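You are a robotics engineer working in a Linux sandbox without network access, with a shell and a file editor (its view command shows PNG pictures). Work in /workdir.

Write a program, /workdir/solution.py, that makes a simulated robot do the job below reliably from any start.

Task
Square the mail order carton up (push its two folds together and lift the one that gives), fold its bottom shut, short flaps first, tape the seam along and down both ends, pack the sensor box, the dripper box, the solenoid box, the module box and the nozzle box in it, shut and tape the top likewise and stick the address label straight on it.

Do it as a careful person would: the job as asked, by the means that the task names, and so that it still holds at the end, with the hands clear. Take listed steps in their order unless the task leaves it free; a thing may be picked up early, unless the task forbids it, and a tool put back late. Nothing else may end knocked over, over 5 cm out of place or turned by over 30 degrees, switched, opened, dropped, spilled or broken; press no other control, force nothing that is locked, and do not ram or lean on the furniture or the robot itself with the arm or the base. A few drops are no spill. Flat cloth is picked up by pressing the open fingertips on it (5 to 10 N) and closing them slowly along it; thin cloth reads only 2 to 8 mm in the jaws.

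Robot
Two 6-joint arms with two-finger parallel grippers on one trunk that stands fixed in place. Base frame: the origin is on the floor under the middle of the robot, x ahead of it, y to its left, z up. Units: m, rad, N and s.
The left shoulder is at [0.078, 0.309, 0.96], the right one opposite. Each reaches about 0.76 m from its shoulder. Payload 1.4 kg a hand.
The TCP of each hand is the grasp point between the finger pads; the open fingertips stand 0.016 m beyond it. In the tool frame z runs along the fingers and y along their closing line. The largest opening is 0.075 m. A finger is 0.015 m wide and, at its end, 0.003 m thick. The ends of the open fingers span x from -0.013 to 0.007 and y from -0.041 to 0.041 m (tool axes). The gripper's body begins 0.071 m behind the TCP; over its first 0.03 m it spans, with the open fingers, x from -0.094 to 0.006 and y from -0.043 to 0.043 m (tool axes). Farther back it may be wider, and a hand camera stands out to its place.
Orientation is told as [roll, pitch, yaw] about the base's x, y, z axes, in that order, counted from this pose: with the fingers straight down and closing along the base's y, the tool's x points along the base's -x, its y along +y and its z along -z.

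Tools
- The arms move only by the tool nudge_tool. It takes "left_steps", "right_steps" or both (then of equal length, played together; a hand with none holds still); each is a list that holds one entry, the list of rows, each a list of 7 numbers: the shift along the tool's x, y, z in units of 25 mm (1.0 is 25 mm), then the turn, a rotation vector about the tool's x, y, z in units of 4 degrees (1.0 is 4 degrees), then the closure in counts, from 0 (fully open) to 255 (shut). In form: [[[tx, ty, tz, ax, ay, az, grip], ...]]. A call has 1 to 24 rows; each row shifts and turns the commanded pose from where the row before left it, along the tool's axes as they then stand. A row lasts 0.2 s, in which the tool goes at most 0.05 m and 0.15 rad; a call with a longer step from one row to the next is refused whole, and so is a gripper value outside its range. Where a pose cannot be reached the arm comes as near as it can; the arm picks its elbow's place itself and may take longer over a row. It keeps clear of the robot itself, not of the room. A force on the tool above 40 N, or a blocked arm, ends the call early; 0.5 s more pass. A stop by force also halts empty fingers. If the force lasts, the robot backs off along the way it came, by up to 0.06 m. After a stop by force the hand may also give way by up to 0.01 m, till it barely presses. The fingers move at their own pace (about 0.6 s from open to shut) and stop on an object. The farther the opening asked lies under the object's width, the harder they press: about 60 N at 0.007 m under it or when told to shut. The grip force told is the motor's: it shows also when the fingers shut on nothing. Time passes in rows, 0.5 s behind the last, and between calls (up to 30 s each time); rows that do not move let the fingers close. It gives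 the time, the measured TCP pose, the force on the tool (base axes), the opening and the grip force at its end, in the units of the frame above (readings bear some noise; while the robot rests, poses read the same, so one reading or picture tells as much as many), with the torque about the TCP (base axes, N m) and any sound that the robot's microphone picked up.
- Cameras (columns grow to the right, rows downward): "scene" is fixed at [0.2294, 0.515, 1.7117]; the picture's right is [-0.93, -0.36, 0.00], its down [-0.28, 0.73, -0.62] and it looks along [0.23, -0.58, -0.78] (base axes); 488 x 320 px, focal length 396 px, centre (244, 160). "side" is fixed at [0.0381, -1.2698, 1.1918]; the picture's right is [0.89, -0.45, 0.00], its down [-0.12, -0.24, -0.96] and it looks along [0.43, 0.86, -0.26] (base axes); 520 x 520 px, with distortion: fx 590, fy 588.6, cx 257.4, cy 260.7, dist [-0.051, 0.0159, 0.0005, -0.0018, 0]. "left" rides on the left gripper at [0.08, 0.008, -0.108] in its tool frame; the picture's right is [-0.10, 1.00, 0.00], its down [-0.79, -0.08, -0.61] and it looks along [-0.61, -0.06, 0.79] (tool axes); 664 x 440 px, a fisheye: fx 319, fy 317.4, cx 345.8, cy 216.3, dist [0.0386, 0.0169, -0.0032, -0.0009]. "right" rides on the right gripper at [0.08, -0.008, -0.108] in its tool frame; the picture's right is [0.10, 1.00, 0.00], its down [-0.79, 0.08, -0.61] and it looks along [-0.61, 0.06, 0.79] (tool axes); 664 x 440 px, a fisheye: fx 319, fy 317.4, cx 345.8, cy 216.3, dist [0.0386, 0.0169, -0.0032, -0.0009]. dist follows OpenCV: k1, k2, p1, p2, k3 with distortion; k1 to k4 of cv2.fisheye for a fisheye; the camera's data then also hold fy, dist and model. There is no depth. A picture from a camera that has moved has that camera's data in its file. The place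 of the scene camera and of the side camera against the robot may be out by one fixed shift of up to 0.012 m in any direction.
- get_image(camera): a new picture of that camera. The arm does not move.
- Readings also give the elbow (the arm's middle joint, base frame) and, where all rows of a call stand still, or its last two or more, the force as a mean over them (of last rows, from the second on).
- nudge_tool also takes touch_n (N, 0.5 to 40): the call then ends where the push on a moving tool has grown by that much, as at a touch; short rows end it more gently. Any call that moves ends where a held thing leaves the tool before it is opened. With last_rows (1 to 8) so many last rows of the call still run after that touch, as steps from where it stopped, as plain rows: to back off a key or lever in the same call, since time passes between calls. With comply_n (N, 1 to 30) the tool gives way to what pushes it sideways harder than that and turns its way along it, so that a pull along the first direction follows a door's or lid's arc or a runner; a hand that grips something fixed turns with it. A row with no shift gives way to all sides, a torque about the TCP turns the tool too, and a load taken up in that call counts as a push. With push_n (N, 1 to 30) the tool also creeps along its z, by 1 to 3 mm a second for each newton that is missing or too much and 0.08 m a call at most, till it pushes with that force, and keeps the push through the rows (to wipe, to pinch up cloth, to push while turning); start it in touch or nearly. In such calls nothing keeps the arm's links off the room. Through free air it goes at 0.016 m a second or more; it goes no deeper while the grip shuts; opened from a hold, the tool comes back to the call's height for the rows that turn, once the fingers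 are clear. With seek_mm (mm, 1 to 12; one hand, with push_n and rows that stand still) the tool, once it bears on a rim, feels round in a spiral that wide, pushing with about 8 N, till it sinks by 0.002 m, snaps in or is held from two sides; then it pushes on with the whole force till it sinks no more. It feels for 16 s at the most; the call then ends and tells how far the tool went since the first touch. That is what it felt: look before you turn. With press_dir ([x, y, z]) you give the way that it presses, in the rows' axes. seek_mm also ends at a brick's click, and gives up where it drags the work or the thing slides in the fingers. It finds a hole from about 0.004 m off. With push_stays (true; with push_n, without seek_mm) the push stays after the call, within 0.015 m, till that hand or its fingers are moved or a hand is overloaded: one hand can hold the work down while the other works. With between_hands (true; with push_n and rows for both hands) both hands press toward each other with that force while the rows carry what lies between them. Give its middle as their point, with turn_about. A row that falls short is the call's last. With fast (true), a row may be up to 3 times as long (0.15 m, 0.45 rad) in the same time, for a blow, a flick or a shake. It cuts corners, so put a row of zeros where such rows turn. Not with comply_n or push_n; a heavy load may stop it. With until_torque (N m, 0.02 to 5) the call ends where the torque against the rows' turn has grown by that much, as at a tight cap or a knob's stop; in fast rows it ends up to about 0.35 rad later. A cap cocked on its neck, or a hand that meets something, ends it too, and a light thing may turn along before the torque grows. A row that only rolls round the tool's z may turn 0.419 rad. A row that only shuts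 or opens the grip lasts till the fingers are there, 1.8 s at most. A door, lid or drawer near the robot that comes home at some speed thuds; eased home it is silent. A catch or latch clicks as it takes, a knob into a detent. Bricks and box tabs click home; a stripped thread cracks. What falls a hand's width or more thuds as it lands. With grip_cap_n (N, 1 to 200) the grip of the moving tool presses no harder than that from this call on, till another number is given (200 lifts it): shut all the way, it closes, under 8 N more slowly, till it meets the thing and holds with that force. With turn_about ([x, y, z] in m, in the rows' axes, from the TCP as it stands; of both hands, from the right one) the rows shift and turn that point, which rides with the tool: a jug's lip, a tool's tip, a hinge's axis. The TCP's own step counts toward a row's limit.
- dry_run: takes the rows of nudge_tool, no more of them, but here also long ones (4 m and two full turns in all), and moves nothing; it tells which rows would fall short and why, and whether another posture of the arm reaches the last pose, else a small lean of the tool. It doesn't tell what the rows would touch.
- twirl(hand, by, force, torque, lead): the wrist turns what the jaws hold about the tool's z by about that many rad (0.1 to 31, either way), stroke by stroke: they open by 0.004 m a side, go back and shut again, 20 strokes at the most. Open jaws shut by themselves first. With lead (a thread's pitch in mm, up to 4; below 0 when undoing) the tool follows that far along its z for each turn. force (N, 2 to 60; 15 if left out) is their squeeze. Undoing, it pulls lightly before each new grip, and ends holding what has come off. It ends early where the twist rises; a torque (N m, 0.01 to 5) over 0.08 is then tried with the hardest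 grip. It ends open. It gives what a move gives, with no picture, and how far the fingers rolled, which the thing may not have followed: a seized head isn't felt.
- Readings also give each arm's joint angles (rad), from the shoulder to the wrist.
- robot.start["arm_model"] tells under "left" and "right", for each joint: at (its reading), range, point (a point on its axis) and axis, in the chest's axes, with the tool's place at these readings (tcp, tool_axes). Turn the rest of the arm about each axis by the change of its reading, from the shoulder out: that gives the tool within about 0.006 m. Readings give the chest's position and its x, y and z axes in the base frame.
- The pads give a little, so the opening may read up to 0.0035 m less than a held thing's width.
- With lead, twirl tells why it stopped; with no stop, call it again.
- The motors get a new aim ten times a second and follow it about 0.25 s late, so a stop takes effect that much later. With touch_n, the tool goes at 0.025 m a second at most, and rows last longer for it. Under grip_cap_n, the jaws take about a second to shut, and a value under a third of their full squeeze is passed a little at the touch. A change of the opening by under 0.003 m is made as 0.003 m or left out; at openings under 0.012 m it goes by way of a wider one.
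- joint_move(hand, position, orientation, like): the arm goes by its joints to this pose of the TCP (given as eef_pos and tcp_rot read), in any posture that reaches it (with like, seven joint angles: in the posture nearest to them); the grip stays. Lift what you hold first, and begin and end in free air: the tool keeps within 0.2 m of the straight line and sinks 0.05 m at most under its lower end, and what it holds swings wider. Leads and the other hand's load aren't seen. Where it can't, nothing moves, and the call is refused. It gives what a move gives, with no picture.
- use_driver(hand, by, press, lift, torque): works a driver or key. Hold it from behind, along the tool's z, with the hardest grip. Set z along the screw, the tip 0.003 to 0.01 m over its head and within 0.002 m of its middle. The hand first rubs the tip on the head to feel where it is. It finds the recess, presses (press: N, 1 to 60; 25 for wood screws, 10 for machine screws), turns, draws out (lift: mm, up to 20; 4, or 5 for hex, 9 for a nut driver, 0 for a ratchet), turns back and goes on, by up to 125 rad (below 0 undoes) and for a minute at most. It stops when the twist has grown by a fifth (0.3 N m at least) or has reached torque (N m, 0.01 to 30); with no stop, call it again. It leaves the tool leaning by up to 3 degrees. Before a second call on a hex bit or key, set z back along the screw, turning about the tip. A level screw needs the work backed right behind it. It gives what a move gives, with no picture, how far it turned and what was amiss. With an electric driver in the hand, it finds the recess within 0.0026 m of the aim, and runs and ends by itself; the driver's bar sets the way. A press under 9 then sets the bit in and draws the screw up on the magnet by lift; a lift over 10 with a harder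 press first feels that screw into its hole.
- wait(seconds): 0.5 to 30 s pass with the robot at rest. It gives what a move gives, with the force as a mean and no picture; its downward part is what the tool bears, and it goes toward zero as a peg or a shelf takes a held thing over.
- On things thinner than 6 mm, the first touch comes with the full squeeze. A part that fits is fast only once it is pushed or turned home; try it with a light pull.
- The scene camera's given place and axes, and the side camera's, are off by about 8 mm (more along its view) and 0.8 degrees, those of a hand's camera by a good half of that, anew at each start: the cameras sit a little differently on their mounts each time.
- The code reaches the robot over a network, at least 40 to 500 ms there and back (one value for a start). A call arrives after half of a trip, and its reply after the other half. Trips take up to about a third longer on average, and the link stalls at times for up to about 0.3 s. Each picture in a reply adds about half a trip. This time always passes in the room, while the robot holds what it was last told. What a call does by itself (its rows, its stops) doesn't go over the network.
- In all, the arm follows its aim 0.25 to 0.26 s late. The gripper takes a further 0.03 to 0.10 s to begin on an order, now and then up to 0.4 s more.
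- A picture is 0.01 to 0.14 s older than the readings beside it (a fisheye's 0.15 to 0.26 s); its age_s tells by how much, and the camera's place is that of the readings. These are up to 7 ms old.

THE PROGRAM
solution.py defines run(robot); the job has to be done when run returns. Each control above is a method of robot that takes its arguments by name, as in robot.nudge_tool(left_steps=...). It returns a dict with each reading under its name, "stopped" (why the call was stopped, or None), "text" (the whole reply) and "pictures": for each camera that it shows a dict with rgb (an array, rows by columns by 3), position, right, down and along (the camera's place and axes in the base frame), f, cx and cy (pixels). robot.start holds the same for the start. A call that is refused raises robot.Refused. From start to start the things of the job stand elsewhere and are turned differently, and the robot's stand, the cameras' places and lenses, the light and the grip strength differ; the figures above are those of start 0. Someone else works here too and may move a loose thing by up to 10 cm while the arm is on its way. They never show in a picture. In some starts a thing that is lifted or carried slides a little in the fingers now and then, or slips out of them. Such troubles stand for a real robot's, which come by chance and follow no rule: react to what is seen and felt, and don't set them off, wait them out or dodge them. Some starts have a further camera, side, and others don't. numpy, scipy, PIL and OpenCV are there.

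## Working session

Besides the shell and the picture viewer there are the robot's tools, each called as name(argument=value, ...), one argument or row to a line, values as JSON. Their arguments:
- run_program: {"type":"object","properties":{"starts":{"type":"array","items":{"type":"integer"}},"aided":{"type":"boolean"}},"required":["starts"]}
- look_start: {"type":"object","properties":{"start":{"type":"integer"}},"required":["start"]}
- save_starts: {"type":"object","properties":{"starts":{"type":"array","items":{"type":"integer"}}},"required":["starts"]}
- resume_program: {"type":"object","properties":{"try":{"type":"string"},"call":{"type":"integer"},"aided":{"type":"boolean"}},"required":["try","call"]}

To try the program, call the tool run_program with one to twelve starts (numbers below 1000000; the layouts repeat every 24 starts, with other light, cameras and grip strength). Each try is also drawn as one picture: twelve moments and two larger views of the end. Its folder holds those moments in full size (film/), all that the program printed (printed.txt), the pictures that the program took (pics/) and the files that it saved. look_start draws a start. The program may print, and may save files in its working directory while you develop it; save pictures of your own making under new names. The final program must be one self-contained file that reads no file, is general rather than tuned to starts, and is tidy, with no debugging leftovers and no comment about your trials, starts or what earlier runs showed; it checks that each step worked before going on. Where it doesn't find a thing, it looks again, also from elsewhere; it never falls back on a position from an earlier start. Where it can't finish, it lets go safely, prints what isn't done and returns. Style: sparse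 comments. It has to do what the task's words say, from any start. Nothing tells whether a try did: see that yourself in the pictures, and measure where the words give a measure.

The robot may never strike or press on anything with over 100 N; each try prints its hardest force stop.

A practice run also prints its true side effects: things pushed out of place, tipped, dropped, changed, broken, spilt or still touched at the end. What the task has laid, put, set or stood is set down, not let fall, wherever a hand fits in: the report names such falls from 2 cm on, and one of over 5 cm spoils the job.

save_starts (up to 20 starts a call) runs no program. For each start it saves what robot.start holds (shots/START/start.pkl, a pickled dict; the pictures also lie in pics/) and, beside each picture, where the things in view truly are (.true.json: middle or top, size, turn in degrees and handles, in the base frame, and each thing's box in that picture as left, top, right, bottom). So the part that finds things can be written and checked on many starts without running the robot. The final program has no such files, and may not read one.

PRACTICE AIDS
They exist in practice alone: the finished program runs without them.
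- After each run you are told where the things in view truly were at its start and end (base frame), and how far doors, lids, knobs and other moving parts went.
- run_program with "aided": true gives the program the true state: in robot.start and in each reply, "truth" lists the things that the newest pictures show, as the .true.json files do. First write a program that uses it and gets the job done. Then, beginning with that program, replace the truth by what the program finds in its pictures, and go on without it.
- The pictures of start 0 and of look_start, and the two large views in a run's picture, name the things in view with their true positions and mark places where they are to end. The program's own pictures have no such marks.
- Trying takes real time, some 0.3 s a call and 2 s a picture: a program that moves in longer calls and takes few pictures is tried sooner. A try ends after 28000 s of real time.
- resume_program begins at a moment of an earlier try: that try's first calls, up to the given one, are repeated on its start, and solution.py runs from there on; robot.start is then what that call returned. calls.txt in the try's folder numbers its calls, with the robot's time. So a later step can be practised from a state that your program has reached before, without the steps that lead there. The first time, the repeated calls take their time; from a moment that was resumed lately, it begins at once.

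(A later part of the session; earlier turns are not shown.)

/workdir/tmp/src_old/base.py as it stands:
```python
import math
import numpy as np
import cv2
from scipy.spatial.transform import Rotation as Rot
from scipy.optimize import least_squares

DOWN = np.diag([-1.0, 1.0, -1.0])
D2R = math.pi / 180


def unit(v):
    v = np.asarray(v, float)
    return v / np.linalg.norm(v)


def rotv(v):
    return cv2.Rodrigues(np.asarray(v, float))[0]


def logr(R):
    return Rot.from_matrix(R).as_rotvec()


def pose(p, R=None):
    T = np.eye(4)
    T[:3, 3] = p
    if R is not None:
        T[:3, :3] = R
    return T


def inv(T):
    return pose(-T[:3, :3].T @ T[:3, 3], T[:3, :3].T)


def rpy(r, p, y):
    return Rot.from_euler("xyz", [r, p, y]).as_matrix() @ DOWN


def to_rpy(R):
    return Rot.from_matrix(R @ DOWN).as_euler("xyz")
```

```bash
cd /workdir && cat src/base.py src/carton.py src/arm.py
```

```text
import collections
import itertools
import math

import cv2
import numpy as np
from scipy.optimize import least_squares
from scipy.spatial.transform import Rotation as Rot

D2R = math.pi / 180
EX, EY, EZ = np.eye(3)
DOWN = np.diag([-1.0, 1.0, -1.0])


class Failed(Exception):
    pass


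def norm(v):
    return np.linalg.norm(v, axis=-1)


def unit(v):
    v = np.asarray(v, float)
    return v / norm(v)[..., None]


def rotv(v):
    return cv2.Rodrigues(np.asarray(v, float))[0]


def logr(R):
    return Rot.from_matrix(R).as_rotvec()


def turn(axis, angle):
    angle = np.asarray(angle, float)
    R = np.zeros(angle.shape + (3, 3))
    i, j = (axis + 1) % 3, (axis + 2) % 3
    R[..., axis, axis] = 1
    R[..., i, i] = R[..., j, j] = np.cos(angle)
    R[..., j, i] = np.sin(angle)
    R[..., i, j] = -R[..., j, i]
    return R


def rx(a):
    return turn(0, a)


def ry(a):
    return turn(1, a)


def rz(a):
    return turn(2, a)


def pose(p, R=np.eye(3)):
    p = np.asarray(p, float)
    T = np.zeros(np.broadcast_shapes(p.shape[:-1], R.shape[:-2]) + (4, 4))
    T[..., :3, :3], T[..., :3, 3], T[..., 3, 3] = R, p, 1
    return T


def inv(T):
    R = np.swapaxes(T[..., :3, :3], -1, -2)
    return pose(-(R @ T[..., :3, 3:])[..., 0], R)


def apply(T, p):
    return np.asarray(p, float) @ T[:3, :3].T + T[:3, 3]


def small(x):
    return pose(x[:3], rotv(x[3:6]))


def between(A, B, t):
    return pose(A[:3, 3] + (B[:3, 3] - A[:3, 3]) * t, A[:3, :3] @ rotv(logr(A[:3, :3].T @ B[:3, :3]) * t))


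def apart(A, B):
    return norm(A[:3, 3] - B[:3, 3]), norm(logr(A[:3, :3].T @ B[:3, :3]))


def wrap(a, period=2 * math.pi):
    return (a + period / 2) % period - period / 2


def grid(*axes):
    return np.array(list(itertools.product(*axes)), float).T


# ---------------------------------------------------------------- the carton's shape
TABLE = 0.74
LONG, WIDE, CARD = 0.24, 0.17, 0.0035
HIGH_LONG, HIGH_SHORT, FLAP, SLOT = 0.0505, 0.047, 0.0865, 0.002
WALLS = ("front", "right", "back", "left")


def wall_frames(shear):
    """Wall frames in the carton's frame: x from bottom to top, z inward, origin on the card's mid-plane."""
    c, s = math.cos(shear), math.sin(shear)
    corners = np.array([[0, LONG / 2, 0], [0, -LONG / 2, 0], [0, -LONG / 2 - WIDE * c, WIDE * s],
                        [0, LONG / 2 - WIDE * c, WIDE * s]]) + [0, 0, CARD / 2]
    frames = []
    for i, turn in enumerate((0, -shear, math.pi, math.pi - shear)):
        R = rx(turn)
        frames.append(pose((corners[i] + corners[(i + 1) % 4]) / 2 - R[:, 2] * CARD / 2, R))
    return frames


def carton_plates(T, shear, bottom, top):
    """Poses and half sizes of the four walls, the four bottom flaps and the four top flaps."""
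    poses, halves = [None] * 12, [None] * 12
    for i, W in enumerate(wall_frames(shear)):
        W = T @ W
        high, half = (HIGH_SHORT, WIDE / 2) if i % 2 else (HIGH_LONG, LONG / 2)
        poses[i], halves[i] = W, (high, half, CARD / 2)
        for k, end, angle in ((4, -1, bottom[i]), (8, 1, top[i])):
            R = ry(-end * angle)
            poses[k + i] = W @ pose(np.array([end * high, 0, 0]) + end * FLAP / 2 * R[:, 0], R)
            halves[k + i] = (FLAP / 2, half - SLOT, CARD / 2)
    return np.array(poses), np.array(halves)


class Carton:
    """Its frame lies in the front wall: x runs from bottom to top, y along the seams, z toward the back wall."""

    def __init__(self, T, shear=2 * D2R, flaps=np.zeros((2, 4))):
        self.T, self.shear, self.flaps = T, shear, np.array(flaps, float)

    def but(self, **changes):
        return Carton(**{"T": self.T, "shear": self.shear, "flaps": self.flaps, **changes})

    def plates(self):
        return carton_plates(self.T, self.shear, *self.flaps)

    def boxes(self, without=()):
        return [box for i, box in enumerate(zip(*self.plates())) if i not in without]

    @property
    def middle(self):
        return self.T @ pose([0, -WIDE / 2 * math.cos(self.shear), CARD / 2 + WIDE / 2 * math.sin(self.shear)])

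    def folded(self, end, walls, angle):
        flaps = self.flaps.copy()
        flaps[end, list(walls)] = angle
        return self.but(flaps=flaps)

    def on_flap(self, end, wall, radius, along=0.0, off=0.0):
        """A point on the outer face of a flap, counted from its crease."""
        return apply(self.plates()[0][4 + 4 * end + wall], [(2 * end - 1) * (radius - FLAP / 2), along, -CARD / 2 - off])

    @property
    def upper(self):
        return int(self.T[2, 0] > 0)

    @property
    def stands(self):
        return bool(abs(self.T[2, 0]) > 0.7)

    def toppled(self):
        """The carton as it would rest, where it is, on a long wall, a short wall and either end."""
        for T in (*inv(np.array(wall_frames(self.shear)[:2])), *pose(np.zeros(3), ry([math.pi / 2, -math.pi / 2]))):
            c = self.but(T=T)
            low = min(P[2, 3] - np.abs(P[2, :3]) @ half for P, half in c.boxes())
            yield c.but(T=pose([*(self.middle - c.middle)[:2, 3], TABLE - low]) @ T)

    def moved(self, M):
        self.T = M @ self.T


# ---------------------------------------------------------------- arms
LEADS = np.array([[0.0] * 6, [0.006, 0.025, 0.017, 0.022, 0.018, 0.016], [-0.006, -0.028, -0.027, -0.023, -0.018, -0.016]])
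FINE = np.array([0.0015, 0.0015, 0.002, 0.003, 0.004, 0.006])
STIFF = np.array([80.0, 80.0, 80.0, 10.0, 10.0, 10.0])
# calibration: joint zeros, camera mount, sag per N m, gear play, arm mount
CAL_MEAN = np.r_[np.zeros(12), 0, 0.0004, 0.0004, 0.008, 0.012, 0, -0.003, -0.001, -0.0006, -0.0013, -0.0017, -0.0015,
                 0, 0, -0.003, -0.002, -0.015, 0]
CAL_SIGMA = np.r_[0.008, 0.02, 0.025, 0.05, 0.035, 0.06, [0.003] * 3, [0.005] * 3, 1e-4, 0.0008, 0.001, 0.002, 0.003,
                  1e-4, [0.0007] * 6, [0.012] * 2, 0.005, 0.004, 0.008, 0.002]
# spheres (x, y, z, radius) that fill a finger, counted from its pad, and the rest of the hand
FINGER = np.array([[0, 0.002, 0.012, 0.004], [-0.003, 0.003, -0.002, 0.007], [-0.008, 0.006, -0.02, 0.011],
                   [-0.014, 0.008, -0.037, 0.014], [-0.009, 0.011, -0.055, 0.014], [-0.036, 0.008, -0.052, 0.015],
                   [-0.06, 0.006, -0.058, 0.012], [-0.084, 0.004, -0.061, 0.010]])
FINGER_HULL = np.array([[x, y * w, -0.074] for x, w in ((0.005, 0.024), (-0.094, 0.01)) for y in (-1, 1)])
PALM = np.array([[x, y, -0.083, 0.02] for x in (-0.012, -0.044, -0.076) for y in (-0.026, 0.026)]
                + [[-0.044, 0, z, 0.033] for z in (-0.11, -0.14, -0.172)]
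                + [[0.01, 0, -0.13, 0.01], [0.045, 0, -0.128, 0.01], [0.088, 0, -0.122, 0.02]])
TRUNK = [(pose([0.045, 0, 0.865]), np.array([0.13, 0.425, 0.045])), (pose([-0.04, 0, 1.3]), np.array([0.05, 0.05, 0.45]))]


def camera_mount(hand):
    s = SIDE[hand]
    along = unit([-0.609, -0.0595 * s, 0.791])
    return pose([0.0797, 0.0083 * s, -0.108], frame(along, x=[-0.0975 * s, 0.9952, 0.0005]))


def load_torques(points, axes, at, force):
    return (np.cross(axes, at[..., None, :] - points) * force).sum(-1)


def weight_torques(hand, q, load=None):
    """Joint torques from the arm's own weight and from a held load (mass, place in the tool's frame)."""
    pts, axes, T = chain(hand, q)
    p1, p2, p3, p4 = np.moveaxis(pts, -2, 0)[1:5]
    parts = [(1, (p1 + p2) / 2, 1.0), (2, p2 * 0.55 + p3 * 0.45, 1.0), (3, (p3 + p4) / 2, 0.45), (4, p4, 0.4),
             (5, p4 + T[..., :3, 2] * 0.07, 0.65)]
    if load:
        parts.append((5, T[..., :3, 3] + T[..., :3, :3] @ load[1], load[0]))
    return sum(load_torques(pts, axes, p, -9.81 * m * EZ) * (np.arange(6) <= j) for j, p, m in parts)


def arm_mount(hand, cal):
    base = pose([0.06, 0.3 * SIDE[hand], 0.92])
    return base @ small(cal[24:30]) @ inv(base)


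def true_pose(hand, cal, q, tau, play):
    return arm_mount(hand, cal) @ fk(hand, q + cal[:6] + cal[12:18] * tau + cal[18:24] * play)


class Arm:
    def __init__(self, hand):
        self.hand, self.side = hand, SIDE[hand]
        self.base = np.array([0.06, 0.3 * self.side, 0.96])
        self.cal = CAL_MEAN.copy()
        self.grip, self.gap = 0.0, 0.075
        self.load = self.push = self.holds = self.held = None
        self.point = TIP * EZ
        self.q = self.q_cmd = self.goal = None
        self.synced = False
        self.play, self.way = np.zeros(6), np.zeros(6, int)
        self.leads = LEADS.copy()
        self.force = np.zeros(3)

    def read(self, reply):
        q = joints_of(self.hand, reply[self.hand + "_joint angles"])
        if self.q is not None:
            self.play = np.clip(self.play + (q - self.q) / 0.004, -1, 1)
        self.q = q
        self.gap = reply[self.hand + "_finger_gap"]
        self.force = np.array(reply[self.hand + "_contact_force"])

    def state(self):
        return self.q, weight_torques(self.hand, self.q, self.load) + self.push_torques(self.q), self.play

    def push_torques(self, q):
        if self.push is None:
            return 0.0
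        pts, axes, T = chain(self.hand, q)
        return load_torques(pts, axes, T[..., :3, 3] + T[..., :3, :3] @ self.point, -self.push)

    def at(self, q):
        return true_pose(self.hand, self.cal, q, weight_torques(self.hand, q, self.load), 0.0)

    @property
    def T(self):
        return true_pose(self.hand, self.cal, *self.state())

    @property
    def tip(self):
        return apply(self.T, TIP * EZ)

    @property
    def mount(self):
        return camera_mount(self.hand) @ small(self.cal[6:12])

    def release(self):
        self.load = self.holds = self.held = None

    def heading(self, p):
        return math.atan2(p[1] - self.base[1], p[0] - self.base[0])

    def solve(self, T):
        """Joint readings at which the tool truly has this pose, and their margin to the limits."""
        q, stretch = ik(self.hand, inv(arm_mount(self.hand, self.cal)) @ T)
        q = q - self.cal[:6] - self.cal[12:18] * (weight_torques(self.hand, q, self.load) + self.push_torques(q))
        return q, np.minimum(np.minimum(q - Q_LO, Q_HI - q).min(-1), 8 * (stretch - 0.004))

    def body(self, q, gap=None):
        """Centres and radii of spheres that fill the arm and what it holds; the fingertips come first."""
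        pts, axes, T = chain(self.hand, q + self.cal[:6])
        finger = FINGER + [0, (self.gap if gap is None else gap) / 2, 0, 0]
        local = [np.stack([finger, finger * [1, -1, 1, 1]], 1).reshape(-1, 4), PALM]
        local = np.vstack(local + ([] if self.held is None else [self.held]))
        p1, p2, p3, p4 = np.moveaxis(pts, -2, 0)[1:5]
        knee = p2 + FORE_UP * unit(np.cross(p3 - p2, axes[..., 1, :]))
        links = [(p4 - 0.062 * axes[..., 4, :], 0.042), (p3, 0.046), (p2, 0.056), (knee, 0.046)]
        links += [(p3 + (knee - p3) * t, 0.032) for t in (0.2, 0.4, 0.6, 0.8)]
        links += [(p1 + (p2 - p1) * t, 0.045) for t in (0.25, 0.5, 0.75)]
        centres = np.concatenate([local[:, :3] @ np.swapaxes(T[..., :3, :3], -1, -2) + T[..., None, :3, 3],
                                  np.stack([p for p, _ in links], -2)], -2)
        return apply(arm_mount(self.hand, self.cal), centres), np.r_[local[:, 3], [r for _, r in links]]

    def commands(self, qs):
        """Motor aims that lead the wanted joint path by the friction's lag and by the give under load and push."""
        qs = np.array(qs)
        give = (weight_torques(self.hand, qs, self.load) - weight_torques(self.hand, qs) + self.push_torques(qs)) / STIFF
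        leads, here = [], self.q
        for q in qs:
            moves = np.abs(q - here) > FINE
            self.way = np.where(moves, np.sign(q - here), self.way).astype(int)
            here = np.where(moves, q, here)
            leads.append(self.leads[self.way, np.arange(6)])
        self.wanted = qs[-1]
        return np.clip(qs + leads - give, Q_LO + 0.005, Q_HI - 0.005)

    def learn(self, gain):
        """Corrects the leads by what a move through free air has left over."""
        self.leads[self.way, np.arange(6)] += gain * np.clip(self.wanted - self.q, -0.02, 0.02)
        self.leads = np.clip(self.leads, LEADS - 0.025, LEADS + 0.025)

    @property
    def miss(self):
        return norm(apply(self.T, self.point) - apply(self.goal, self.point))


def closure(gap):
    return float(np.clip(255 * (1 - gap / 0.075), 0, 255))


def between_joints(a, b, t):
    return a + (b - a) * t


def box_distance(points, boxes):
    """Signed distance from points to the nearest of the boxes, given as pairs of pose and half sizes."""
    nearest = np.full(points.shape[:-1], 1.0)
    for T, half in boxes:
        d = np.abs((points - T[:3, 3]) @ T[:3, :3]) - half
        nearest = np.minimum(nearest, norm(np.maximum(d, 0)) + np.minimum(d.max(-1), 0))
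    return nearest


class Robot:
    """Moves both arms along paths of true tool poses."""

    def __init__(self, link):
        self.link = link
        self.left, self.right = Arm("left"), Arm("right")
        self.arms = (self.left, self.right)
        self.rng = np.random.default_rng(0)
        self.snapped = False
        self.read(link.start)

    def other(self, arm):
        return self.right if arm is self.left else self.left

    def read(self, reply):
        for arm in self.arms:
            arm.read(reply)
        self.snapped |= "snap" in reply.get("text", "")
        return reply

    def sync(self, arm):
        T = fk(arm.hand, np.clip(arm.q, Q_LO + 0.01, Q_HI - 0.01))
        angles = Rot.from_matrix(T[:3, :3] @ DOWN).as_euler("xyz")
        try:
            self.read(self.link.joint_move(hand=arm.hand, position=T[:3, 3].tolist(), orientation=angles.tolist()))
            arm.q_cmd, arm.synced = ik(arm.hand, T)[0], True
        except self.link.Refused:
            arm.q_cmd, arm.synced = arm.q + arm.leads[arm.way, np.arange(6)] / 2, False
        arm.goal = arm.T

    def play(self, paths, hold=1, grips=None):
        """Plays joint paths of equal length, one entry a row."""
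        aims = {arm: np.vstack([arm.q_cmd, arm.commands(qs)]) for arm, qs in paths.items()}
        count = len(next(iter(aims.values())))
        parts = np.ones(count - 1)
        for arm, qs in aims.items():
            T = fk(arm.hand, qs)
            D = inv(T[:-1]) @ T[1:]
            parts = np.maximum(parts, np.ceil(np.maximum(norm(D[:, :3, 3]) / 0.044, norm(logr(D[:, :3, :3])) / 0.13)))
        at = np.r_[np.concatenate([i + np.arange(n) / n for i, n in enumerate(parts)]), [count - 1] * (hold + 1)]
        rows = {}
        for arm, qs in aims.items():
            aims[arm] = np.array([np.interp(at, np.arange(count), joint) for joint in qs.T]).T
            T = fk(arm.hand, aims[arm])
            D = inv(T[:-1]) @ T[1:]
            rows[arm] = np.c_[D[:, :3, 3] / 0.025, logr(D[:, :3, :3]) / (4 * D2R), np.full(len(D), arm.grip)]
            if grips and arm in grips:
                rows[arm][-hold - 2:, 6] = arm.grip = closure(grips[arm])
        for k in range(0, len(at) - 1, 24):
            reply = self.read(self.link.nudge_tool(**{a.hand + "_steps": [rows[a][k:k + 24].tolist()] for a in rows}))
            for arm in rows:
                arm.q_cmd = aims[arm][k + 1:k + 25][-1]
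            if reply["stopped"] or "short" in reply["text"]:
                print("stopped:", reply["stopped"], [l[:200] for l in reply["text"].split("\n") if "short" in l], [(a.hand, a.q.round(2), a.force) for a in rows])  #dev
                for arm in rows:
                    self.sync(arm)
                raise Failed("a move was stopped")

    def follow(self, ways, speed=0.12, hold=1, grips=None):
        """Moves through tool poses on straight lines; two hands go through their lists in step."""
        ways = {arm: [arm.goal, *np.reshape(w, (-1, 4, 4))] for arm, w in ways.items()}
        poses = {arm: [] for arm in ways}
        for i in range(1, max(len(w) for w in ways.values())):
            legs = {arm: (w[min(i, len(w)) - 1], w[min(i, len(w) - 1)]) for arm, w in ways.items()}
            n = max(1, *(math.ceil(max(d, a / 4) / speed / 0.2 - 0.1) for d, a in (apart(*g) for g in legs.values())))
            for arm, (A, B) in legs.items():
                poses[arm] += [between(A, B, (k + 1) / n) for k in range(n)]
        paths = {}
        for arm, w in poses.items():
            paths[arm], margin = arm.solve(np.array(w))
            if margin.min() < -0.2:
                raise Failed("a pose is out of the %s arm's reach" % arm.hand)
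            if margin.min() < 0: print('   reach', arm.hand, margin.min().round(2), paths[arm][margin.argmin()])  #dev
        for arm, w in ways.items():
            arm.goal = w[-1]
        return self.play(paths, hold, grips)

    def settle(self, *arms, hold=2):
        """Takes up what is left between the tools and their goals."""
        return self.play({arm: [arm.solve(arm.goal)[0]] for arm in arms}, hold)

    def refine(self, *arms, within=0.0015):
        """Brings tools that touch nothing close to their goals."""
        for _ in range(3):
            arms = [arm for arm in arms if arm.miss > within]
            if not arms:
                break
            for arm in arms:
                arm.learn(0.8)
            self.settle(*arms, hold=1)

    def jaws(self, gaps, **options):
        for arm, gap in gaps.items():
            arm.grip = closure(gap)
        self.read(self.link.nudge_tool(**{a.hand + "_steps": [[[0.0] * 6 + [a.grip]] * 2] for a in gaps}, **options))

    def clearance(self, arm, q, avoid, touch=(), gap=None, partner=True):
        """Room between the arm and the boxes to avoid, those that its fingertips may touch, and the other arm."""
        centres, radii = arm.body(q, gap)
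        room = (box_distance(centres, avoid) - radii).min(-1)
        if len(avoid):
            hand, size = centres[..., :-11, :], radii[:-11]
            own = np.minimum(norm(hand - arm.base + 0.01 * EZ) - 0.078, norm(hand[..., None, :] - centres[..., None, -3:, :]).min(-1) - 0.04)
            room = np.min([room, (own - size).min(-1), (box_distance(centres[..., :-3, :], TRUNK) - radii[:-3]).min(-1)], 0)
        room = np.minimum(room, (box_distance(centres[..., 4:, :], touch) - radii[4:]).min(-1) + 0.006)
        if partner is not False:
            other = self.other(arm)
            far, size = other.body(other.q if partner is True else partner)
            d = (centres ** 2).sum(-1)[..., None] + (far ** 2).sum(-1) - 2 * centres @ far.T
            room = np.minimum(room, (np.sqrt(np.maximum(d, 0)) - size - radii[:, None]).min((-1, -2)) - 0.01)
        return room

    def rate(self, arm, options, avoid, touch=(), gap=None, partner=True, keep=600, cost=0.0):
        """Scores rows of tool poses by their worst joint margin and room; 1 is ample, below 0 won't do."""
        q, margin = arm.solve(options)
        score = np.minimum(margin.min(-1) / 0.2, 1)
        best = np.argsort(cost - score)[:keep]
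        best = best[score[best] > -0.5]
        room = np.full(len(score), -9.0)
        room[best] = self.clearance(arm, q[best], avoid, touch, gap, partner).min(-1) / 0.015
        return np.where(score > -0.5, np.minimum(score, room), score - 9)

    def choose(self, arm, options, avoid, touch=(), gap=None, partner=True, cost=0.0, what="a move"):
        score = self.rate(arm, options, avoid, touch, gap, partner, cost=cost)
        k = np.argmax(score - cost - 10 * (score < -0.3))
        if score[k] < 0.6: print('   tight', what, arm.hand, score[k].round(2), arm.solve(options[k])[1].min().round(2))  #dev
        if score[k] < -0.3:
            raise Failed("the %s arm has no posture for %s" % (arm.hand, what))
        return k

    def thread(self, arm, options, avoid, touch, gap, partner=None, cost=0.0, what="a move"):
        """Picks one tool pose for each waypoint, so that all have room and each lies near the one before."""
        layers = []
        for k, poses in enumerate(options):
            score = self.rate(arm, poses[:, None], avoid[k], touch[k], gap, False if partner is None else partner[k], 900)
            price = np.broadcast_to(cost, options.shape[:2])[k] + 2 * (1 - score) ** 2
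            best = np.argsort(price)[:400]
            q, total, back = arm.solve(poses[best])[0], price[best], None
            if layers:
                step = ((q[:, None] - layers[-1][1]) ** 2).sum(-1)
                sums = layers[-1][2] + 2 * step + 4 * step ** 2
                total, back = total + sums.min(1), sums.argmin(1)
            layers.append((best, q, total, back, score[best]))
        i, way, worst = layers[-1][2].argmin(), [], 1.0
        for poses, (best, _, _, back, score) in zip(options[::-1], layers[::-1]):
            way.append(poses[best[i]])
            worst, i = min(worst, score[i]), i if back is None else back[i]
        if worst < 0.3: print('   tight', what, arm.hand, round(worst, 2))  #dev
        if worst < -0.4:
            raise Failed("the %s arm has no posture for %s" % (arm.hand, what))
        return np.array(way[::-1])

    def route(self, arm, end, avoid, gap):
        """Joint waypoints to the end that keep clear of things, from two trees grown toward each other."""
        ends = np.array([arm.q, end])
        own = self.clearance(arm, ends, avoid, gap=gap)

        def advance(a, b):
            qs = a + (b - a) * np.linspace(0, 1, 3 + int(np.abs(b - a).max() / 0.05))[:, None]
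            near = np.abs(qs[:, None] - ends).max(-1)
            need = np.minimum(room, (np.minimum(own, room) - 0.003 + 0.04 * near).min(-1))
            blocked = np.flatnonzero(self.clearance(arm, qs, avoid, gap=gap) < need)
            return (b, True) if not len(blocked) else (qs[max(0, blocked[0] - 2)], False)

        def extend(tree, q):
            parent = min(tree, key=lambda node: norm(node[-1] - q))
            q, arrived = advance(parent[-1], q)
            if arrived or norm(q - parent[-1]) > 0.05:
                tree.append(parent + [q])
                return tree[-1], arrived
            return parent, False

        for room in (0.025, 0.016, 0.009):
            if advance(*ends)[1]:
                return [end]
            trees = [[[q]] for q in ends]
            for i in range(300):
                side = i % 2
                q = between_joints(ends[side], ends[1 - side], self.rng.random() ** 2)
                q = q + self.rng.normal(size=6) * [0.3, 0.4, 0.4, 0.4, 0.3, 0.3] + [0, -0.3, 0, 0, 0, 0]
                first = extend(trees[side], np.clip(q, Q_LO + 0.1, Q_HI - 0.1))[0]
                second, met = extend(trees[1 - side], first[-1])
                if met:
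                    path = (first + second[-2::-1])[::1 - 2 * side]
                    for _ in range(40):
                        (j, s), (k, t) = (divmod(x, 1) for x in np.sort(self.rng.random(2)) * (len(path) - 1))
                        j, k = int(j), int(k)
                        a, b = between_joints(*path[j:j + 2], s), between_joints(*path[k:k + 2], t)
                        if k > j and advance(a, b)[1]:
                            path = path[:j + 1] + [a, b] + path[k + 1:]
                    return path[1:]
        raise Failed("the %s arm finds no free way" % arm.hand)

    def go(self, arm, T, avoid, gap=None, pace=0.13, hold=1):
        """Moves to a tool pose by the joints, round whatever is in the way."""
        end = np.clip(arm.solve(T)[0], Q_LO + 0.02, Q_HI - 0.02)
        path = np.array([arm.q] + self.route(arm, end, avoid, arm.gap))
        length = np.r_[0, np.cumsum(np.abs(np.diff(path, axis=0)).max(-1) + 1e-6)]
        at = np.linspace(0, length[-1], math.ceil(length[-1] / pace) + 1)[1:]
        arm.goal = T
        return self.play({arm: np.array([np.interp(at, length, joint) for joint in path.T]).T}, hold,
                         None if gap is None else {arm: gap})
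```

```bash
cd /workdir && cat src/eyes.py src/aid.py src/dev.py
```

```text
# ---------------------------------------------------------------- looking
FINGERTIPS = np.array([[0.0055, -0.0398, TIP], [0.0055, 0.0398, TIP]])
ABOVE_FINGERS = rx(-0.27)
CALIBRATION_VIEWS = 13
# the parts of the table that are searched first, as middle and reach
AREAS = {"board": ((0.85, -0.2), (0.2, 0.3)), "feeder": ((0.66, 0.08), (0.2, 0.3)), "gun": ((0.52, -0.6), (0.22, 0.25)),
         **dict.fromkeys(BOXES, ((0.56, 0.05), (0.3, 0.45)))}
# the room that things take up which aren't plain boxes
BULK = {"gun": [(pose([0.04, 0.007, 0]), np.array([0.052, 0.052, 0.029])), (pose([-0.09, -0.017, 0]), np.array([0.064, 0.012, 0.017])),
                (pose([0.125, -0.038, 0]), np.array([0.03, 0.025, 0.027]))],
        "feeder": [(pose([0.015, 0, -0.0375]), np.array([0.072, 0.06, 0.0375]))],
        "board": [(BOARD[0] @ pose([0, 0, -0.025]), BOARD[1] + [0.005, 0.005, 0.028]), (pose([0.17, -0.5, 0]), np.array([0.15, 0.3, 0.11]))]}


def unsmall(T):
    return np.concatenate([T[..., :3, 3], logr(T[..., :3, :3])], -1)


def find_flat(shots):
    """The flat carton, as cameras show it that may be off by centimetres, and the share of its outline found."""
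    carton = Carton(pose((TABLE + CARD / 2) * EZ))
    poses, halves = carton.plates()
    axes = [*area((0.47, -0.15), (0.21, 0.3), 0.03), around(0, 0.8, 0.13)]
    T = planar(scan(shots, face_points(poses, halves, 200), ON_CARD, planar, axes)[0][0])
    x, _, share = fit(shots, lambda x: T @ planar(x) @ pose(x[3] * EZ) @ poses, halves, (0.03, 0.03, 0.1, 0.02), CARD_COLOURS, (0.03, 0.015, 0.008))
    return carton.but(T=T @ planar(x) @ carton.T), share


def camera_error(shot, carton, sigma, search=0.0):
    """The shift and turn of a camera with which it sees the carton as given, their information, and the share of the outline found."""
    poses, halves = carton.plates()
    x, T = np.zeros(6), shot.T
    if search:
        points = face_points(poses, halves, 200)
        x[3:] = scan([shot], points, ON_CARD, lambda X: T @ pose(np.zeros(3), Rot.from_rotvec(-X).as_matrix()) @ inv(T),
                     [around(0, search, 0.05)] * 3)[0][0]
    return fit([shot], lambda x: T @ inv(T @ small(x)) @ poses, halves, sigma, CARD_COLOURS, (0.025, 0.012, 0.006, 0.003), x)


def find_fingertips(shots, view):
    """The pixels of the open fingertips, which stay dark in all of a hand's pictures."""
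    light = np.percentile([shot.tone[..., 2] for shot in shots], 75, axis=0)
    tips = []
    for column, row in view.astype(int):
        window = light[row - 35:row + 35, column - 30:column + 30]
        dark = window < (np.percentile(window, 5) + np.median(window[:10])) / 2
        parts = cv2.connectedComponents(dark.astype(np.uint8))[1]
        rows, columns = np.nonzero(parts == 1 + np.argmax(np.bincount(parts.ravel(), minlength=2)[1:]))
        if not len(rows):
            raise Failed("a hand's camera doesn't show its fingers")
        tips.append([column - 30 + columns[rows <= rows.min() + 2].mean(), row - 35 + rows.min()])
    return np.array(tips)


class Eyes(Robot):
    """Keeps track of what is where on the table."""

    def __init__(self, link):
        super().__init__(link)
        self.tints, self.scene_error = {}, np.eye(4)
        self.scene = View(link.start["pictures"]["scene"]).T[:3, 3]
        self.carton, self.calibrated, self.things, self.packed = None, False, {}, {}
        self.edge, self.rims = 0.25, (-1.0, 0.6)
        self.unknown = [(pose([0.7, -0.1, TABLE]), np.array([0.45, 0.9, 0.11])), (pose([0.9, -0.1, TABLE]), np.array([0.21, 0.9, 0.36]))]

    def fixed(self, without=()):
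        """Boxes that stand for all on the table but the carton."""
        boxes = [(pose([self.edge + 0.5, -0.1, TABLE - 0.03]), np.array([0.5, 1.0, 0.03]))] * ("table" not in without)
        for name, (T, half) in self.things.items():
            if name not in (*without, *self.packed, self.left.holds, self.right.holds):
                boxes += [(T @ P, size) for P, size in BULK.get(name, [(np.eye(4), half)])]
        return boxes + self.unknown

    def everything(self, without=()):
        return self.fixed(without) + (self.carton.boxes() if self.carton else [])

    def reach(self, arm, T, gap=None, without=(), hold=1):
        return self.go(arm, T, self.everything(without), gap, hold=hold)

    def hides(self, arm, q, target, size):
        """How far the arm reaches into the scene camera's view of a thing of this size."""
        centres, radii = arm.body(q)
        far = norm(target - self.scene)
        beside = (norm(np.cross(centres - target, (self.scene - target) / far)) - radii) * far / norm(centres - self.scene)
        return np.maximum(size - beside.min(-1), 0)

    def park(self, arm):
        headings = arm.side * np.arange(35, 96, 10) * D2R
        options = tip_pose(arm.base + 0.27 * rz(headings)[..., 0], aimed(headings, 0.15))
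        hidden = self.hides(arm, arm.solve(options)[0], np.array([0.46, -0.14, TABLE]), 0.28)
        T = options[np.argmin(hidden + 0.03 * np.abs(headings))]
        if apart(T, arm.goal)[0] > 0.01:
            self.reach(arm, T)

    def shoot(self, *cameras):
        spheres = [np.concatenate(column) for column in zip(*(arm.body(arm.q) for arm in self.arms))]
        shots = []
        for camera in cameras:
            reply = self.link.get_image(camera=getattr(camera, "hand", camera))
            (name, pic), = reply["pictures"].items()
            T = camera.T @ camera.mount if name in SIDE else View(pic).T @ self.scene_error
            shots.append(Shot(pic, T, spheres, self.tints.get(name)))
            self.tints[name] = shots[-1].tint
            shots[-1].name = name; record(self, shots[-1], pic, spheres, reply)  #dev
        return shots

    def viewpoints(self, arm, target, distances, heights, rolls):
        """Tool poses at which the hand's camera has the target in the clear part of its picture."""
        heading, height, far, roll = grid(np.arange(-120, 121, 15) * D2R, np.array(heights) * D2R, distances, np.array(rolls) * D2R)
        A = aimed(arm.heading(target) + heading, math.pi / 2 - height, roll) @ rz(math.pi / 2)
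        return pose(target - far[:, None] * A[..., 2], A @ ABOVE_FINGERS) @ inv(arm.mount), np.abs(roll)

    def view_from(self, arm, target, distance, other_view=False):
        """Takes a hand to where its camera sees the target well and the arm doesn't hide it from the scene camera."""
        options, rolled = self.viewpoints(arm, target, distance * np.array([0.85, 1, 1.2, 1.45]), (35, 45, 55, 65, 75), (-40, -20, 0, 20, 40))
        q, margin = arm.solve(options)
        options, q, rolled = (part[margin > 0.08] for part in (options, q, rolled))
        if not len(options):
            return False
        eye = (options @ arm.mount)[:, :3, 3] - target
        cost = (0.25 * np.abs(q - arm.q).max(-1) + 0.4 * rolled + 2 * np.abs(np.log(norm(eye) / distance)) + 2 * np.abs(unit(eye)[:, 2] - 0.8)
                + 6 * self.hides(arm, q, target, 0.45 * distance) - 0.8 * arm.side * unit(eye)[:, 1])
        if other_view:
            cost += 1.2 * unit(eye) @ self.rng.normal(size=3)
        some = np.argsort(cost)[:250]
        room = self.clearance(arm, q[some], self.everything())
        if room.max() < 0.02:
            return False
        self.reach(arm, options[some[np.argmin(cost[some] + 100 * np.maximum(0.04 - room, 0))]], hold=2)
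        return True

    def look(self, target, distance, arms=None, other_view=False):
        """Pictures of a place from the free hands and from the scene camera."""
        target = np.array(target, float)
        arms = sorted((arm for arm in arms or self.arms if not arm.holds), key=lambda arm: norm(arm.tip - target))
        return self.shoot(*[arm for arm in arms if self.view_from(arm, target, distance, other_view)], "scene")

    def calibration_poses(self, arm):
        """Postures, as unlike as can be, from which a hand sees the flat carton."""
        options = self.viewpoints(arm, self.carton.middle[:3, 3], (0.3, 0.36, 0.43, 0.52), (40, 50, 60, 70, 82), range(-120, 121, 30))[0]
        q, margin = arm.solve(options)
        options, q = options[margin > 0.12], q[margin > 0.12]
        free = self.clearance(arm, q, self.everything()) > 0.035
        options, q = options[free], q[free]
        chosen = [norm(q - arm.q).argmin()]
        while len(chosen) < CALIBRATION_VIEWS:
            chosen.append(norm((q[:, None] - q[chosen]) * [2, 1, 1, 1, 1, 0.7]).min(1).argmax())
        for k in range(1, len(chosen)):
            chosen[k:] = sorted(chosen[k:], key=lambda i: np.abs(q[i] - q[chosen[k - 1]]).max())
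        return options[chosen]

    def watch_flat(self, arm):
        """What a hand's camera sees of the flat carton and of its own fingers, from many postures."""
        self.park(self.other(arm))
        shots, views = [], []
        for T in self.calibration_poses(arm):
            self.reach(arm, T, 0.075, hold=2)
            shots += self.shoot(arm)
            x, info, share = camera_error(shots[-1], self.carton, [0.03] * 3 + [0.08] * 3, 0.15)
            if share > 0.5:
                noise = np.linalg.inv(info) + np.diag([0.0004] * 3 + [0.0015] * 3) ** 2
                views.append((*arm.state(), shots[-1].T, x, np.linalg.cholesky(np.linalg.inv(noise)).T))
        if len(views) < 8:
            raise Failed("the %s hand's camera doesn't see the flat carton" % arm.hand)
        tips = find_fingertips(shots, shots[0].project(FINGERTIPS, arm.mount))
        return [np.array(column) for column in zip(*views)], shots[0], tips

    def adjust(self, watched):
        """Fits both arms' errors and the carton's place to what the hands saw."""
        M = self.carton.middle

        def misfits(x):
            back = M @ inv(planar(x[60:])) @ inv(M)
            parts = [x[60:] / [0.03, 0.03, 0.05]]
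            for arm, z, ((q, tau, play, T, error, root), shot, tips) in zip(self.arms, x[:60].reshape(2, 30), watched):
                cal = CAL_MEAN + z * CAL_SIGMA
                mount = camera_mount(arm.hand) @ small(cal[6:12])
                off = (root @ (unsmall(inv(T) @ back @ true_pose(arm.hand, cal, q, tau, play) @ mount) - error)[..., None])[..., 0]
                parts += [z, (off / (1 + (off ** 2).mean(1, keepdims=True) / 4) ** 0.25).ravel(), (shot.project(FINGERTIPS, mount) - tips).ravel()]
            return np.concatenate(parts)

        result = least_squares(misfits, np.zeros(63), max_nfev=25)
        self.last_fit = result  #dev
        for arm, z in zip(self.arms, result.x[:60].reshape(2, 30)):
            arm.cal = CAL_MEAN + z * CAL_SIGMA
            arm.goal = arm.T
        self.carton.moved(M @ planar(result.x[60:]) @ inv(M))
        return np.sqrt(np.mean(result.fun ** 2))

    def calibrate(self):
        """Learns how the arms and the cameras truly stand, with the flat carton as the mark."""
        self.carton = None
        for arm in self.arms:
            arm.cal = CAL_MEAN.copy()
            self.sync(arm)
            self.park(arm)
        first, share = find_flat(self.shoot("scene"))
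        if share < 0.7:
            first, share = surest([find_flat(self.look((0.48, -0.25, TABLE), 0.45, other_view=True)), (first, share)])
        if share < 0.3:
            raise Failed("the flat carton isn't found")
        self.carton = first.but()
        watched = [self.watch_flat(arm) for arm in self.arms]
        self.park(self.right)
        shot, = self.shoot("scene")
        if apart(find_flat([shot])[0].middle, first.middle)[0] > 0.02 or self.adjust(watched) > 2.5:
            raise Failed("the pictures of the flat carton don't agree")
        self.scene_error = small(camera_error(shot, self.carton, [0.012] * 6, 0.04)[0])
        self.calibrated = True
        self.aid_frame()  #dev

    def survey(self):
        """Finds the table's edges and all that is on it."""
        shots = []
        for spots in (((0.55, 0.1), (0.5, -0.62)), ((0.45, 0.3), (0.68, -0.22))):
            arms = [arm for arm, spot in zip(self.arms, spots) if self.view_from(arm, np.r_[spot, TABLE], 0.4)]
            shots += self.shoot(*arms, "scene")
        self.edge = find_edge(shots, grid((0,), np.linspace(-0.75, 0.3, 40), (TABLE,)).T, EX, np.arange(0.15, 0.5, 0.01))
        line = grid(np.linspace(0.4, 0.75, 20), (0,), (TABLE,)).T
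        self.rims = find_edge(shots, line, EY, np.arange(-1.3, -0.8, 0.01)), -find_edge(shots, line, -EY, np.arange(-0.8, -0.25, 0.01))
        for name in AREAS:
            self.seek(name, shots)
        self.unknown = []

    def seek(self, name, shots=()):
        """Finds a thing; while the find is doubtful, looks again from elsewhere and farther afield."""
        centre, reach = (self.things[name][0][:2, 3], 0.13) if name in self.things else AREAS[name]
        spot = centre
        for attempt in range(7):
            if attempt or not shots:
                near = [arm for arm in self.arms if norm(arm.base[:2] - spot) < 0.72]
                shots = self.look([*spot, TABLE + 0.03], 0.3, near, attempt > 1)
            T, half, share = find_thing(shots, name, centre, reach)
            self.aid_thing(name, T, half, share)  #dev
            if share > 0.58 - 0.025 * attempt:
                self.things[name] = T, half
                return
            if attempt:
                centre, reach = AREAS[name]
            spot = T[:2, 3] if share > 0.25 and attempt % 3 < 2 else centre + self.rng.uniform(-0.7, 0.7, 2) * reach
        raise Failed("the %s isn't found" % name)

    def glance(self, arm, name):
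        """Checks from close by that a thing is still where it was; gives the small move that it is off by."""
        old, size = self.things[name]
        T, half, share = find_thing(self.shoot(arm, "scene"), name, old[:2, 3], 0.12)
        if name in BOXES and T[:3, 0] @ old[:3, 0] < 0:
            T = T @ pose(np.zeros(3), rz(math.pi))
        T, half, share = self.aid_thing(name, T, half, share, old)  #dev
        if share < 0.4:
            raise Failed("the %s isn't seen from close by" % name)
        self.things[name] = T, half
        if np.any(np.array(apart(T, old)) > [0.014, 0.2]) or np.any(half != size):
            raise Failed("the %s isn't where it was" % name)
        return T @ inv(old)

    def see_carton(self, *arms):
        """Finds the carton where it is expected; failing that, looks from elsewhere and for it in other states."""
        guess, spot = self.carton, self.carton.middle[:3, 3]
        for attempt in range(4):
            shots = self.look(spot + 0.04 * EZ * guess.stands, 0.38, arms, attempt > 0)
            carton, share = find_carton(shots, guess, 0.05, 0.28)
            carton, share = self.aid_carton(carton, share, 'see')  #dev
            if share < 0.65:
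                carton, share = surest(find_carton(shots, c, 0.18, 3) for c in (guess, *guess.toppled()))
            if share > 0.65 - 0.05 * attempt:
                self.carton = carton
                return
            spot = (spot + carton.middle[:3, 3]) / 2
        raise Failed("the carton isn't found")

    def confirm(self, *arms):
        """Makes sure that the carton hasn't been moved while the hands were on their way."""
        seen, share = find_carton(self.shoot(*arms, "scene"), self.carton, 0.12, 0.42, bent=False)
        seen, share = self.aid_carton(seen, share, 'confirm')  #dev
        if share > 0.5 and np.any(np.array(apart(seen.middle, self.carton.middle)) > [0.012, 0.08]):
            self.carton = seen
            raise Failed("the carton isn't where it was")


def truth_carton(seen, guess, G):
    c = guess.but(); got = set()
    for n, t in seen.items():
        w = n.split()
        if w[0] != 'carton' or 'now' not in t: continue
        if w[2] == 'wall': c.shear = (180 - t['now'] if w[1] == 'back' else t['now']) * D2R
        else: c.flaps[int(w[2] == 'top'), WALLS.index(w[1])] = t['now'] * D2R; got.add((int(w[2] == 'top'), WALLS.index(w[1])))
    idx, P = ([0], [seen['carton']['centre']]) if 'carton' in seen else ([], [])
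    for n, t in seen.items():
        w = n.split()
        if w[0] == 'carton' and 'now' in t:
            idx.append(WALLS.index(w[1]) + {'wall': 0, 'bottom': 4, 'top': 8}[w[2]]); P.append(t['centre'])
    if len(idx) < 4: return None
    loc = c.but(T=np.eye(4)).plates()[0][idx, :3, 3]; P = np.array(P)
    R = Rot.align_vectors(P - P.mean(0), loc - loc.mean(0))[0].as_matrix()
    c.T = G @ pose(P.mean(0) - R @ loc.mean(0), R); c.got = got
    return c
def level(c):
    """the true carton, set level on its nearest face; and its tilt"""
    R = c.T[:3, :3]; k = np.argmax(np.abs(R[2])); v = R[:, k] * np.sign(R[2, k]); a = np.cross(v, EZ); tilt = math.asin(norm(a))
    if tilt > 0.15: return c, tilt
    M = pose(c.middle[:3, 3]); d = c.but(T=M @ pose(np.zeros(3), rotv(a)) @ inv(M) @ c.T)
    low = min(P[2, 3] - np.abs(P[2, :3]) @ half for P, half in d.boxes())
    if not d.stands: low = min(P[2, 3] - np.abs(P[2, :3]) @ half for P, half in d.boxes()[:4])
    return d.but(T=pose((TABLE - low) * EZ) @ d.T), tilt
def carton_error(c, t):
    d = (c.middle - t.middle)[:3, 3] * 1e3; a = logr(c.T[:3, :3] @ t.T[:3, :3].T) / D2R
    return norm(d[:2]), norm(a), (c.shear - t.shear) / D2R, ((c.flaps - t.flaps)[t.upper] / D2R).round().astype(int)
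def say(c):
    m = c.middle; k = 1 if c.stands else 0
    return '%s %.3f %.3f yaw %.0f sh %.0f fl %s %s' % (('lies', 'up%d' % c.upper)[c.stands], *m[:2, 3], wrap(math.atan2(m[1, k], m[0, k]) / D2R, 180), c.shear / D2R, *(c.flaps / D2R).round().astype(int))
NAMES = {'gun': 'red tape gun', 'feeder': 'address label', **{n: n + ' box' for n in BOXES}}
class Aided:
    """compares with the true state, and puts it in place of finds that are far off"""
    override = True
    def aid_frame(self):
        t = truth_carton(self.link.truth, self.carton, np.eye(4))
        self.G = self.carton.T @ inv(level(t)[0].T) if t else np.eye(4)
    def aid_step(self, words):
        self.tag = words; save(self, str(self.link.n)); print('[%d %.0fs] == %s' % (self.link.n, self.link.t, words))
    def aid_carton(self, c, share, how):
        if not self.link.aided:
            print('  [%d] %s %.2f %s' % (self.link.n, how, share, say(c))); return c, share
        t = truth_carton(self.link.fresh, self.carton, self.G)
        if t is None or (how == 'see' and t.stands and len({g for g in t.got if g[0] == t.upper}) < 4):
            self.link.get_image(camera='side' if 'side' in self.link.start['pictures'] else 'scene'); t = truth_carton(self.link.fresh, self.carton, self.G)
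        if t is None: print('  no truth'); return c, share
        t, tilt = level(t); e = carton_error(c, t)
        bad = e[0] > 5 or e[1] > 2.5 or abs(e[2]) > 4 or share < 0.65 or (how == 'see' and t.stands and np.abs(e[3]).max() > 8)
        print('  [%d] %s %s%s | share %.2f err %.0f mm %.1f deg sh %.0f %s%s' % (self.link.n, how, say(t), ' TILT %.0f' % (tilt / D2R) * (tilt > 0.04), share, *e, ' BAD' * bool(bad)))
        with open('finds.pkl', 'ab') as f: pickle.dump((self.link.n, how, (t.T, t.shear, t.flaps), (c.T, c.shear, c.flaps), share), f)
        return (t.but(), 1.0) if bad and self.override else (c, share)
    def aid_thing(self, name, T, half, share, old=None):
        t = self.link.fresh.get(NAMES.get(name)) or (old is None and self.link.truth.get(NAMES.get(name)))
        if not t: print('  [%d] %s %.2f %s' % (self.link.n, name, share, T[:2, 3])); return T, half, share
        Q = self.G @ pose(t['centre'], rz((t['yaw'] + 90 * (name == 'feeder')) * D2R))
        if name in BOXES and Q[:3, 0] @ (T if old is None else old)[:3, 0] < 0: Q = Q @ pose(np.zeros(3), rz(math.pi))
        d, a = apart(T, Q); bad = d > 0.009 or a > 0.12 or share < 0.45
        print('  [%d] %s %s %s | share %.2f err %.0f mm %.0f deg%s%s' % (self.link.n, 'seek' if old is None else 'glance', name, Q[:3, 3], share, d * 1e3, a / D2R, ' BAD' * bool(bad), '' if old is None else ' moved %.0f' % (apart(Q, old)[0] * 1e3)))
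        return (Q, self.things[name][1], 1.0) if bad and self.override and old is not None else (T, half, share)
    def aid_note(self, tag, *arms):
        if not self.link.aided: return
        keep, self.tag = self.tag, tag; self.shoot(*arms, 'scene'); self.tag = keep
        t = truth_carton(self.link.fresh, self.carton, self.G); out = say(t) if t and not arms else ''
        for arm in self.arms:
            h = self.link.fresh.get(NAMES.get({'label': 'feeder'}.get(arm.holds, arm.holds)))
            if h: out += ' %s off %s' % (arm.holds, (1e3 * (apply(inv(arm.T), apply(self.G, h['centre'])) - (inv(self.grasp)[:3, 3] if arm.holds != 'label' else 0))).round())
        if tag == 'packed': out = ' '.join('%s %s' % (n[:3], (1e3 * apply(inv(self.slot(n, self.carton)), apply(self.G, h['centre']))).round()) for n in self.packed if (h := self.link.fresh.get(NAMES[n])))
        print('  [%d] %s %s' % (self.link.n, tag, out))
    def aid_tape(self):
        if not self.link.aided: return
        keep, self.tag = self.tag, 'tape ends'; S = self.seam_frame()
        for arm in self.arms:
            target = apply(S, [arm.side * 0.125, 0, -0.02]); options = self.viewpoints(arm, target, (0.18, 0.24, 0.3), (20, 30, 40, 50, 60), range(-90, 91, 30))[0]
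            out = unit((options @ arm.mount)[:, :3, 3] - target) @ S[:3, 0] * arm.side
            try: self.reach(arm, options[self.choose(arm, options[:, None], self.everything(), cost=-2 * out)], hold=2)
            except Failed: pass
        self.shoot(*self.arms, 'scene'); self.tag = keep


import pickle, os, time
np.set_printoptions(precision=3, suppress=True, linewidth=200)
import builtins
def print(*a):
    with open('log.txt', 'a') as f: builtins.print(*a, file=f)
class Link:
    def __init__(self, robot, n=0):
        self.robot, self.n, self.start, self.Refused = robot, n, robot.start, robot.Refused
        self.truth, self.fresh, self.t = {}, {}, 0; self.aided = 'truth' in robot.start
        self.note(robot.start)
    def note(self, r):
        for t in r.get('truth', []) or []:
            self.truth[t['name'].replace('mail order ', '')] = self.fresh[t['name'].replace('mail order ', '')] = t
    def __getattr__(self, name):
        def call(**kw):
            r = getattr(self.robot, name)(**kw)
            self.n += 1; self.last = r; self.t = r.get('time_s', self.t)
            if name == 'get_image': self.note(r)
            else: self.fresh = {}
            for line in r['text'].split('\n'):
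                if 'heard' in line or 'sound' in line: print('      [%d] %s' % (self.n, line))
            return r
        return call

def save(b, name):
    d = {k: v for k, v in b.__dict__.items() if k not in ('link', 'last_fit')}
    pickle.dump((b.link.n, pack(d), b.link.truth), open('ck_%s.pkl' % name, 'wb'))
def pack(d):
    import io
    class P(pickle.Pickler):
        def reducer_override(self, o):
            if type(o).__name__ in ('Arm', 'Carton', 'View'): return (dict, ([('_cls', type(o).__name__)] + list(o.__dict__.items()),))
            return NotImplemented
    f = io.BytesIO(); P(f).dump(d); return f.getvalue()
def unpack(o, memo):
    if isinstance(o, dict) and '_cls' in o:
        if id(o) not in memo:
            x = memo[id(o)] = object.__new__(globals()[o['_cls']]); x.__dict__.update({k: unpack(v, memo) for k, v in o.items() if k != '_cls'})
        return memo[id(o)]
    if isinstance(o, dict): return {k: unpack(v, memo) for k, v in o.items()}
    if isinstance(o, (list, tuple)): return type(o)(unpack(v, memo) for v in o)
    return o
def load(robot, run, start, name):
    n, d, truth = pickle.load(open('/workdir/runs/%03d_start%d/ck_%s.pkl' % (run, start, name), 'rb'))
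    b = Job.__new__(Job); b.__dict__.update(unpack(pickle.loads(d), {}))
    b.link = Link(robot, n); b.link.truth = {**truth, **b.link.truth}
    return b
def guarded(b):
    import traceback
    try: b.work()
    except Exception: print(traceback.format_exc())
    print('END t %.0f cpu %.0f taped %d packed %d gun %d label %d' % (b.link.t, time.process_time(), b.taped, len(b.packed), b.gun_home, b.labelled))
def pics(b,tag,cams=('side',)):
    for c in cams:
        r=b.link.get_image(camera=c); cv2.imwrite('%s_%s.png'%(tag,c),r['pictures'][c]['rgb'][...,::-1])
def errs(b):
    for a in b.arms:
        if a.hand[0] in getattr(b, 'shown', 'lr'): print('     ', a.hand[0], 'err mm', ((a.T - a.goal)[:3, 3] * 1e3).round(0), 'deg', (logr(a.T[:3, :3] @ a.goal[:3, :3].T) / D2R).round(0), 'F', a.force, 'gap', a.gap)
def felt(a):
    pts, axes, T = chain(a.hand, a.q)
    J = np.cross(axes, apply(T, a.point) - pts)
    tau = STIFF * (a.q_cmd - a.leads[a.way, np.arange(6)] - a.q) - (weight_torques(a.hand, a.q, a.load) - weight_torques(a.hand, a.q)) * -1
    w = np.array([1, .5, .6, 3, 4, 4.])
    return np.linalg.lstsq(J * w[:, None], tau * w, rcond=None)[0]
def peek(b,arm,target,eye_dir,dist,tag):
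    """points the hand's camera at a target from a direction"""
    d=unit(eye_dir); roll,j1,j2=grid(np.arange(-180,180,15)*D2R,(-0.3,0,0.3),(-0.5,-0.25,0))
    up=np.array([-d[1],d[0],0.]); C=pose(np.array(target)+d*dist,frame(-d,x=up)@rz(roll)@ry(j1)@rx(j2))
    T=C@inv(arm.mount); k=b.choose(arm,T[:,None],b.everything(),cost=abs(j1)+abs(j2))
    b.reach(arm,T[k]); r=b.link.get_image(camera=arm.hand); cv2.imwrite(tag+'.png',r['pictures'][arm.hand]['rgb'][...,::-1])

def record(b,shot,pic,spheres,reply):
    p={k:v for k,v in pic.items() if k!='rgb'}; c=b.carton
    d=dict(n=b.link.n,t=b.link.t,name=shot.name,pic=p,png=cv2.imencode('.png',pic['rgb'])[1],T=shot.T,spheres=spheres,tint=shot.tint,truth=reply.get('truth'),
           tag=getattr(b,'tag',''),carton=c and (c.T,c.shear,c.flaps.copy()),states={a.hand:a.state() for a in b.arms},goals={a.hand:a.goal for a in b.arms},tools={a.hand:a.T for a in b.arms},things=dict(b.things),holds=[a.holds for a in b.arms],grasp=getattr(b,'grasp',None),gaps=[a.gap for a in b.arms])
    with open('shots.pkl','ab') as f: pickle.dump(d,f)
```

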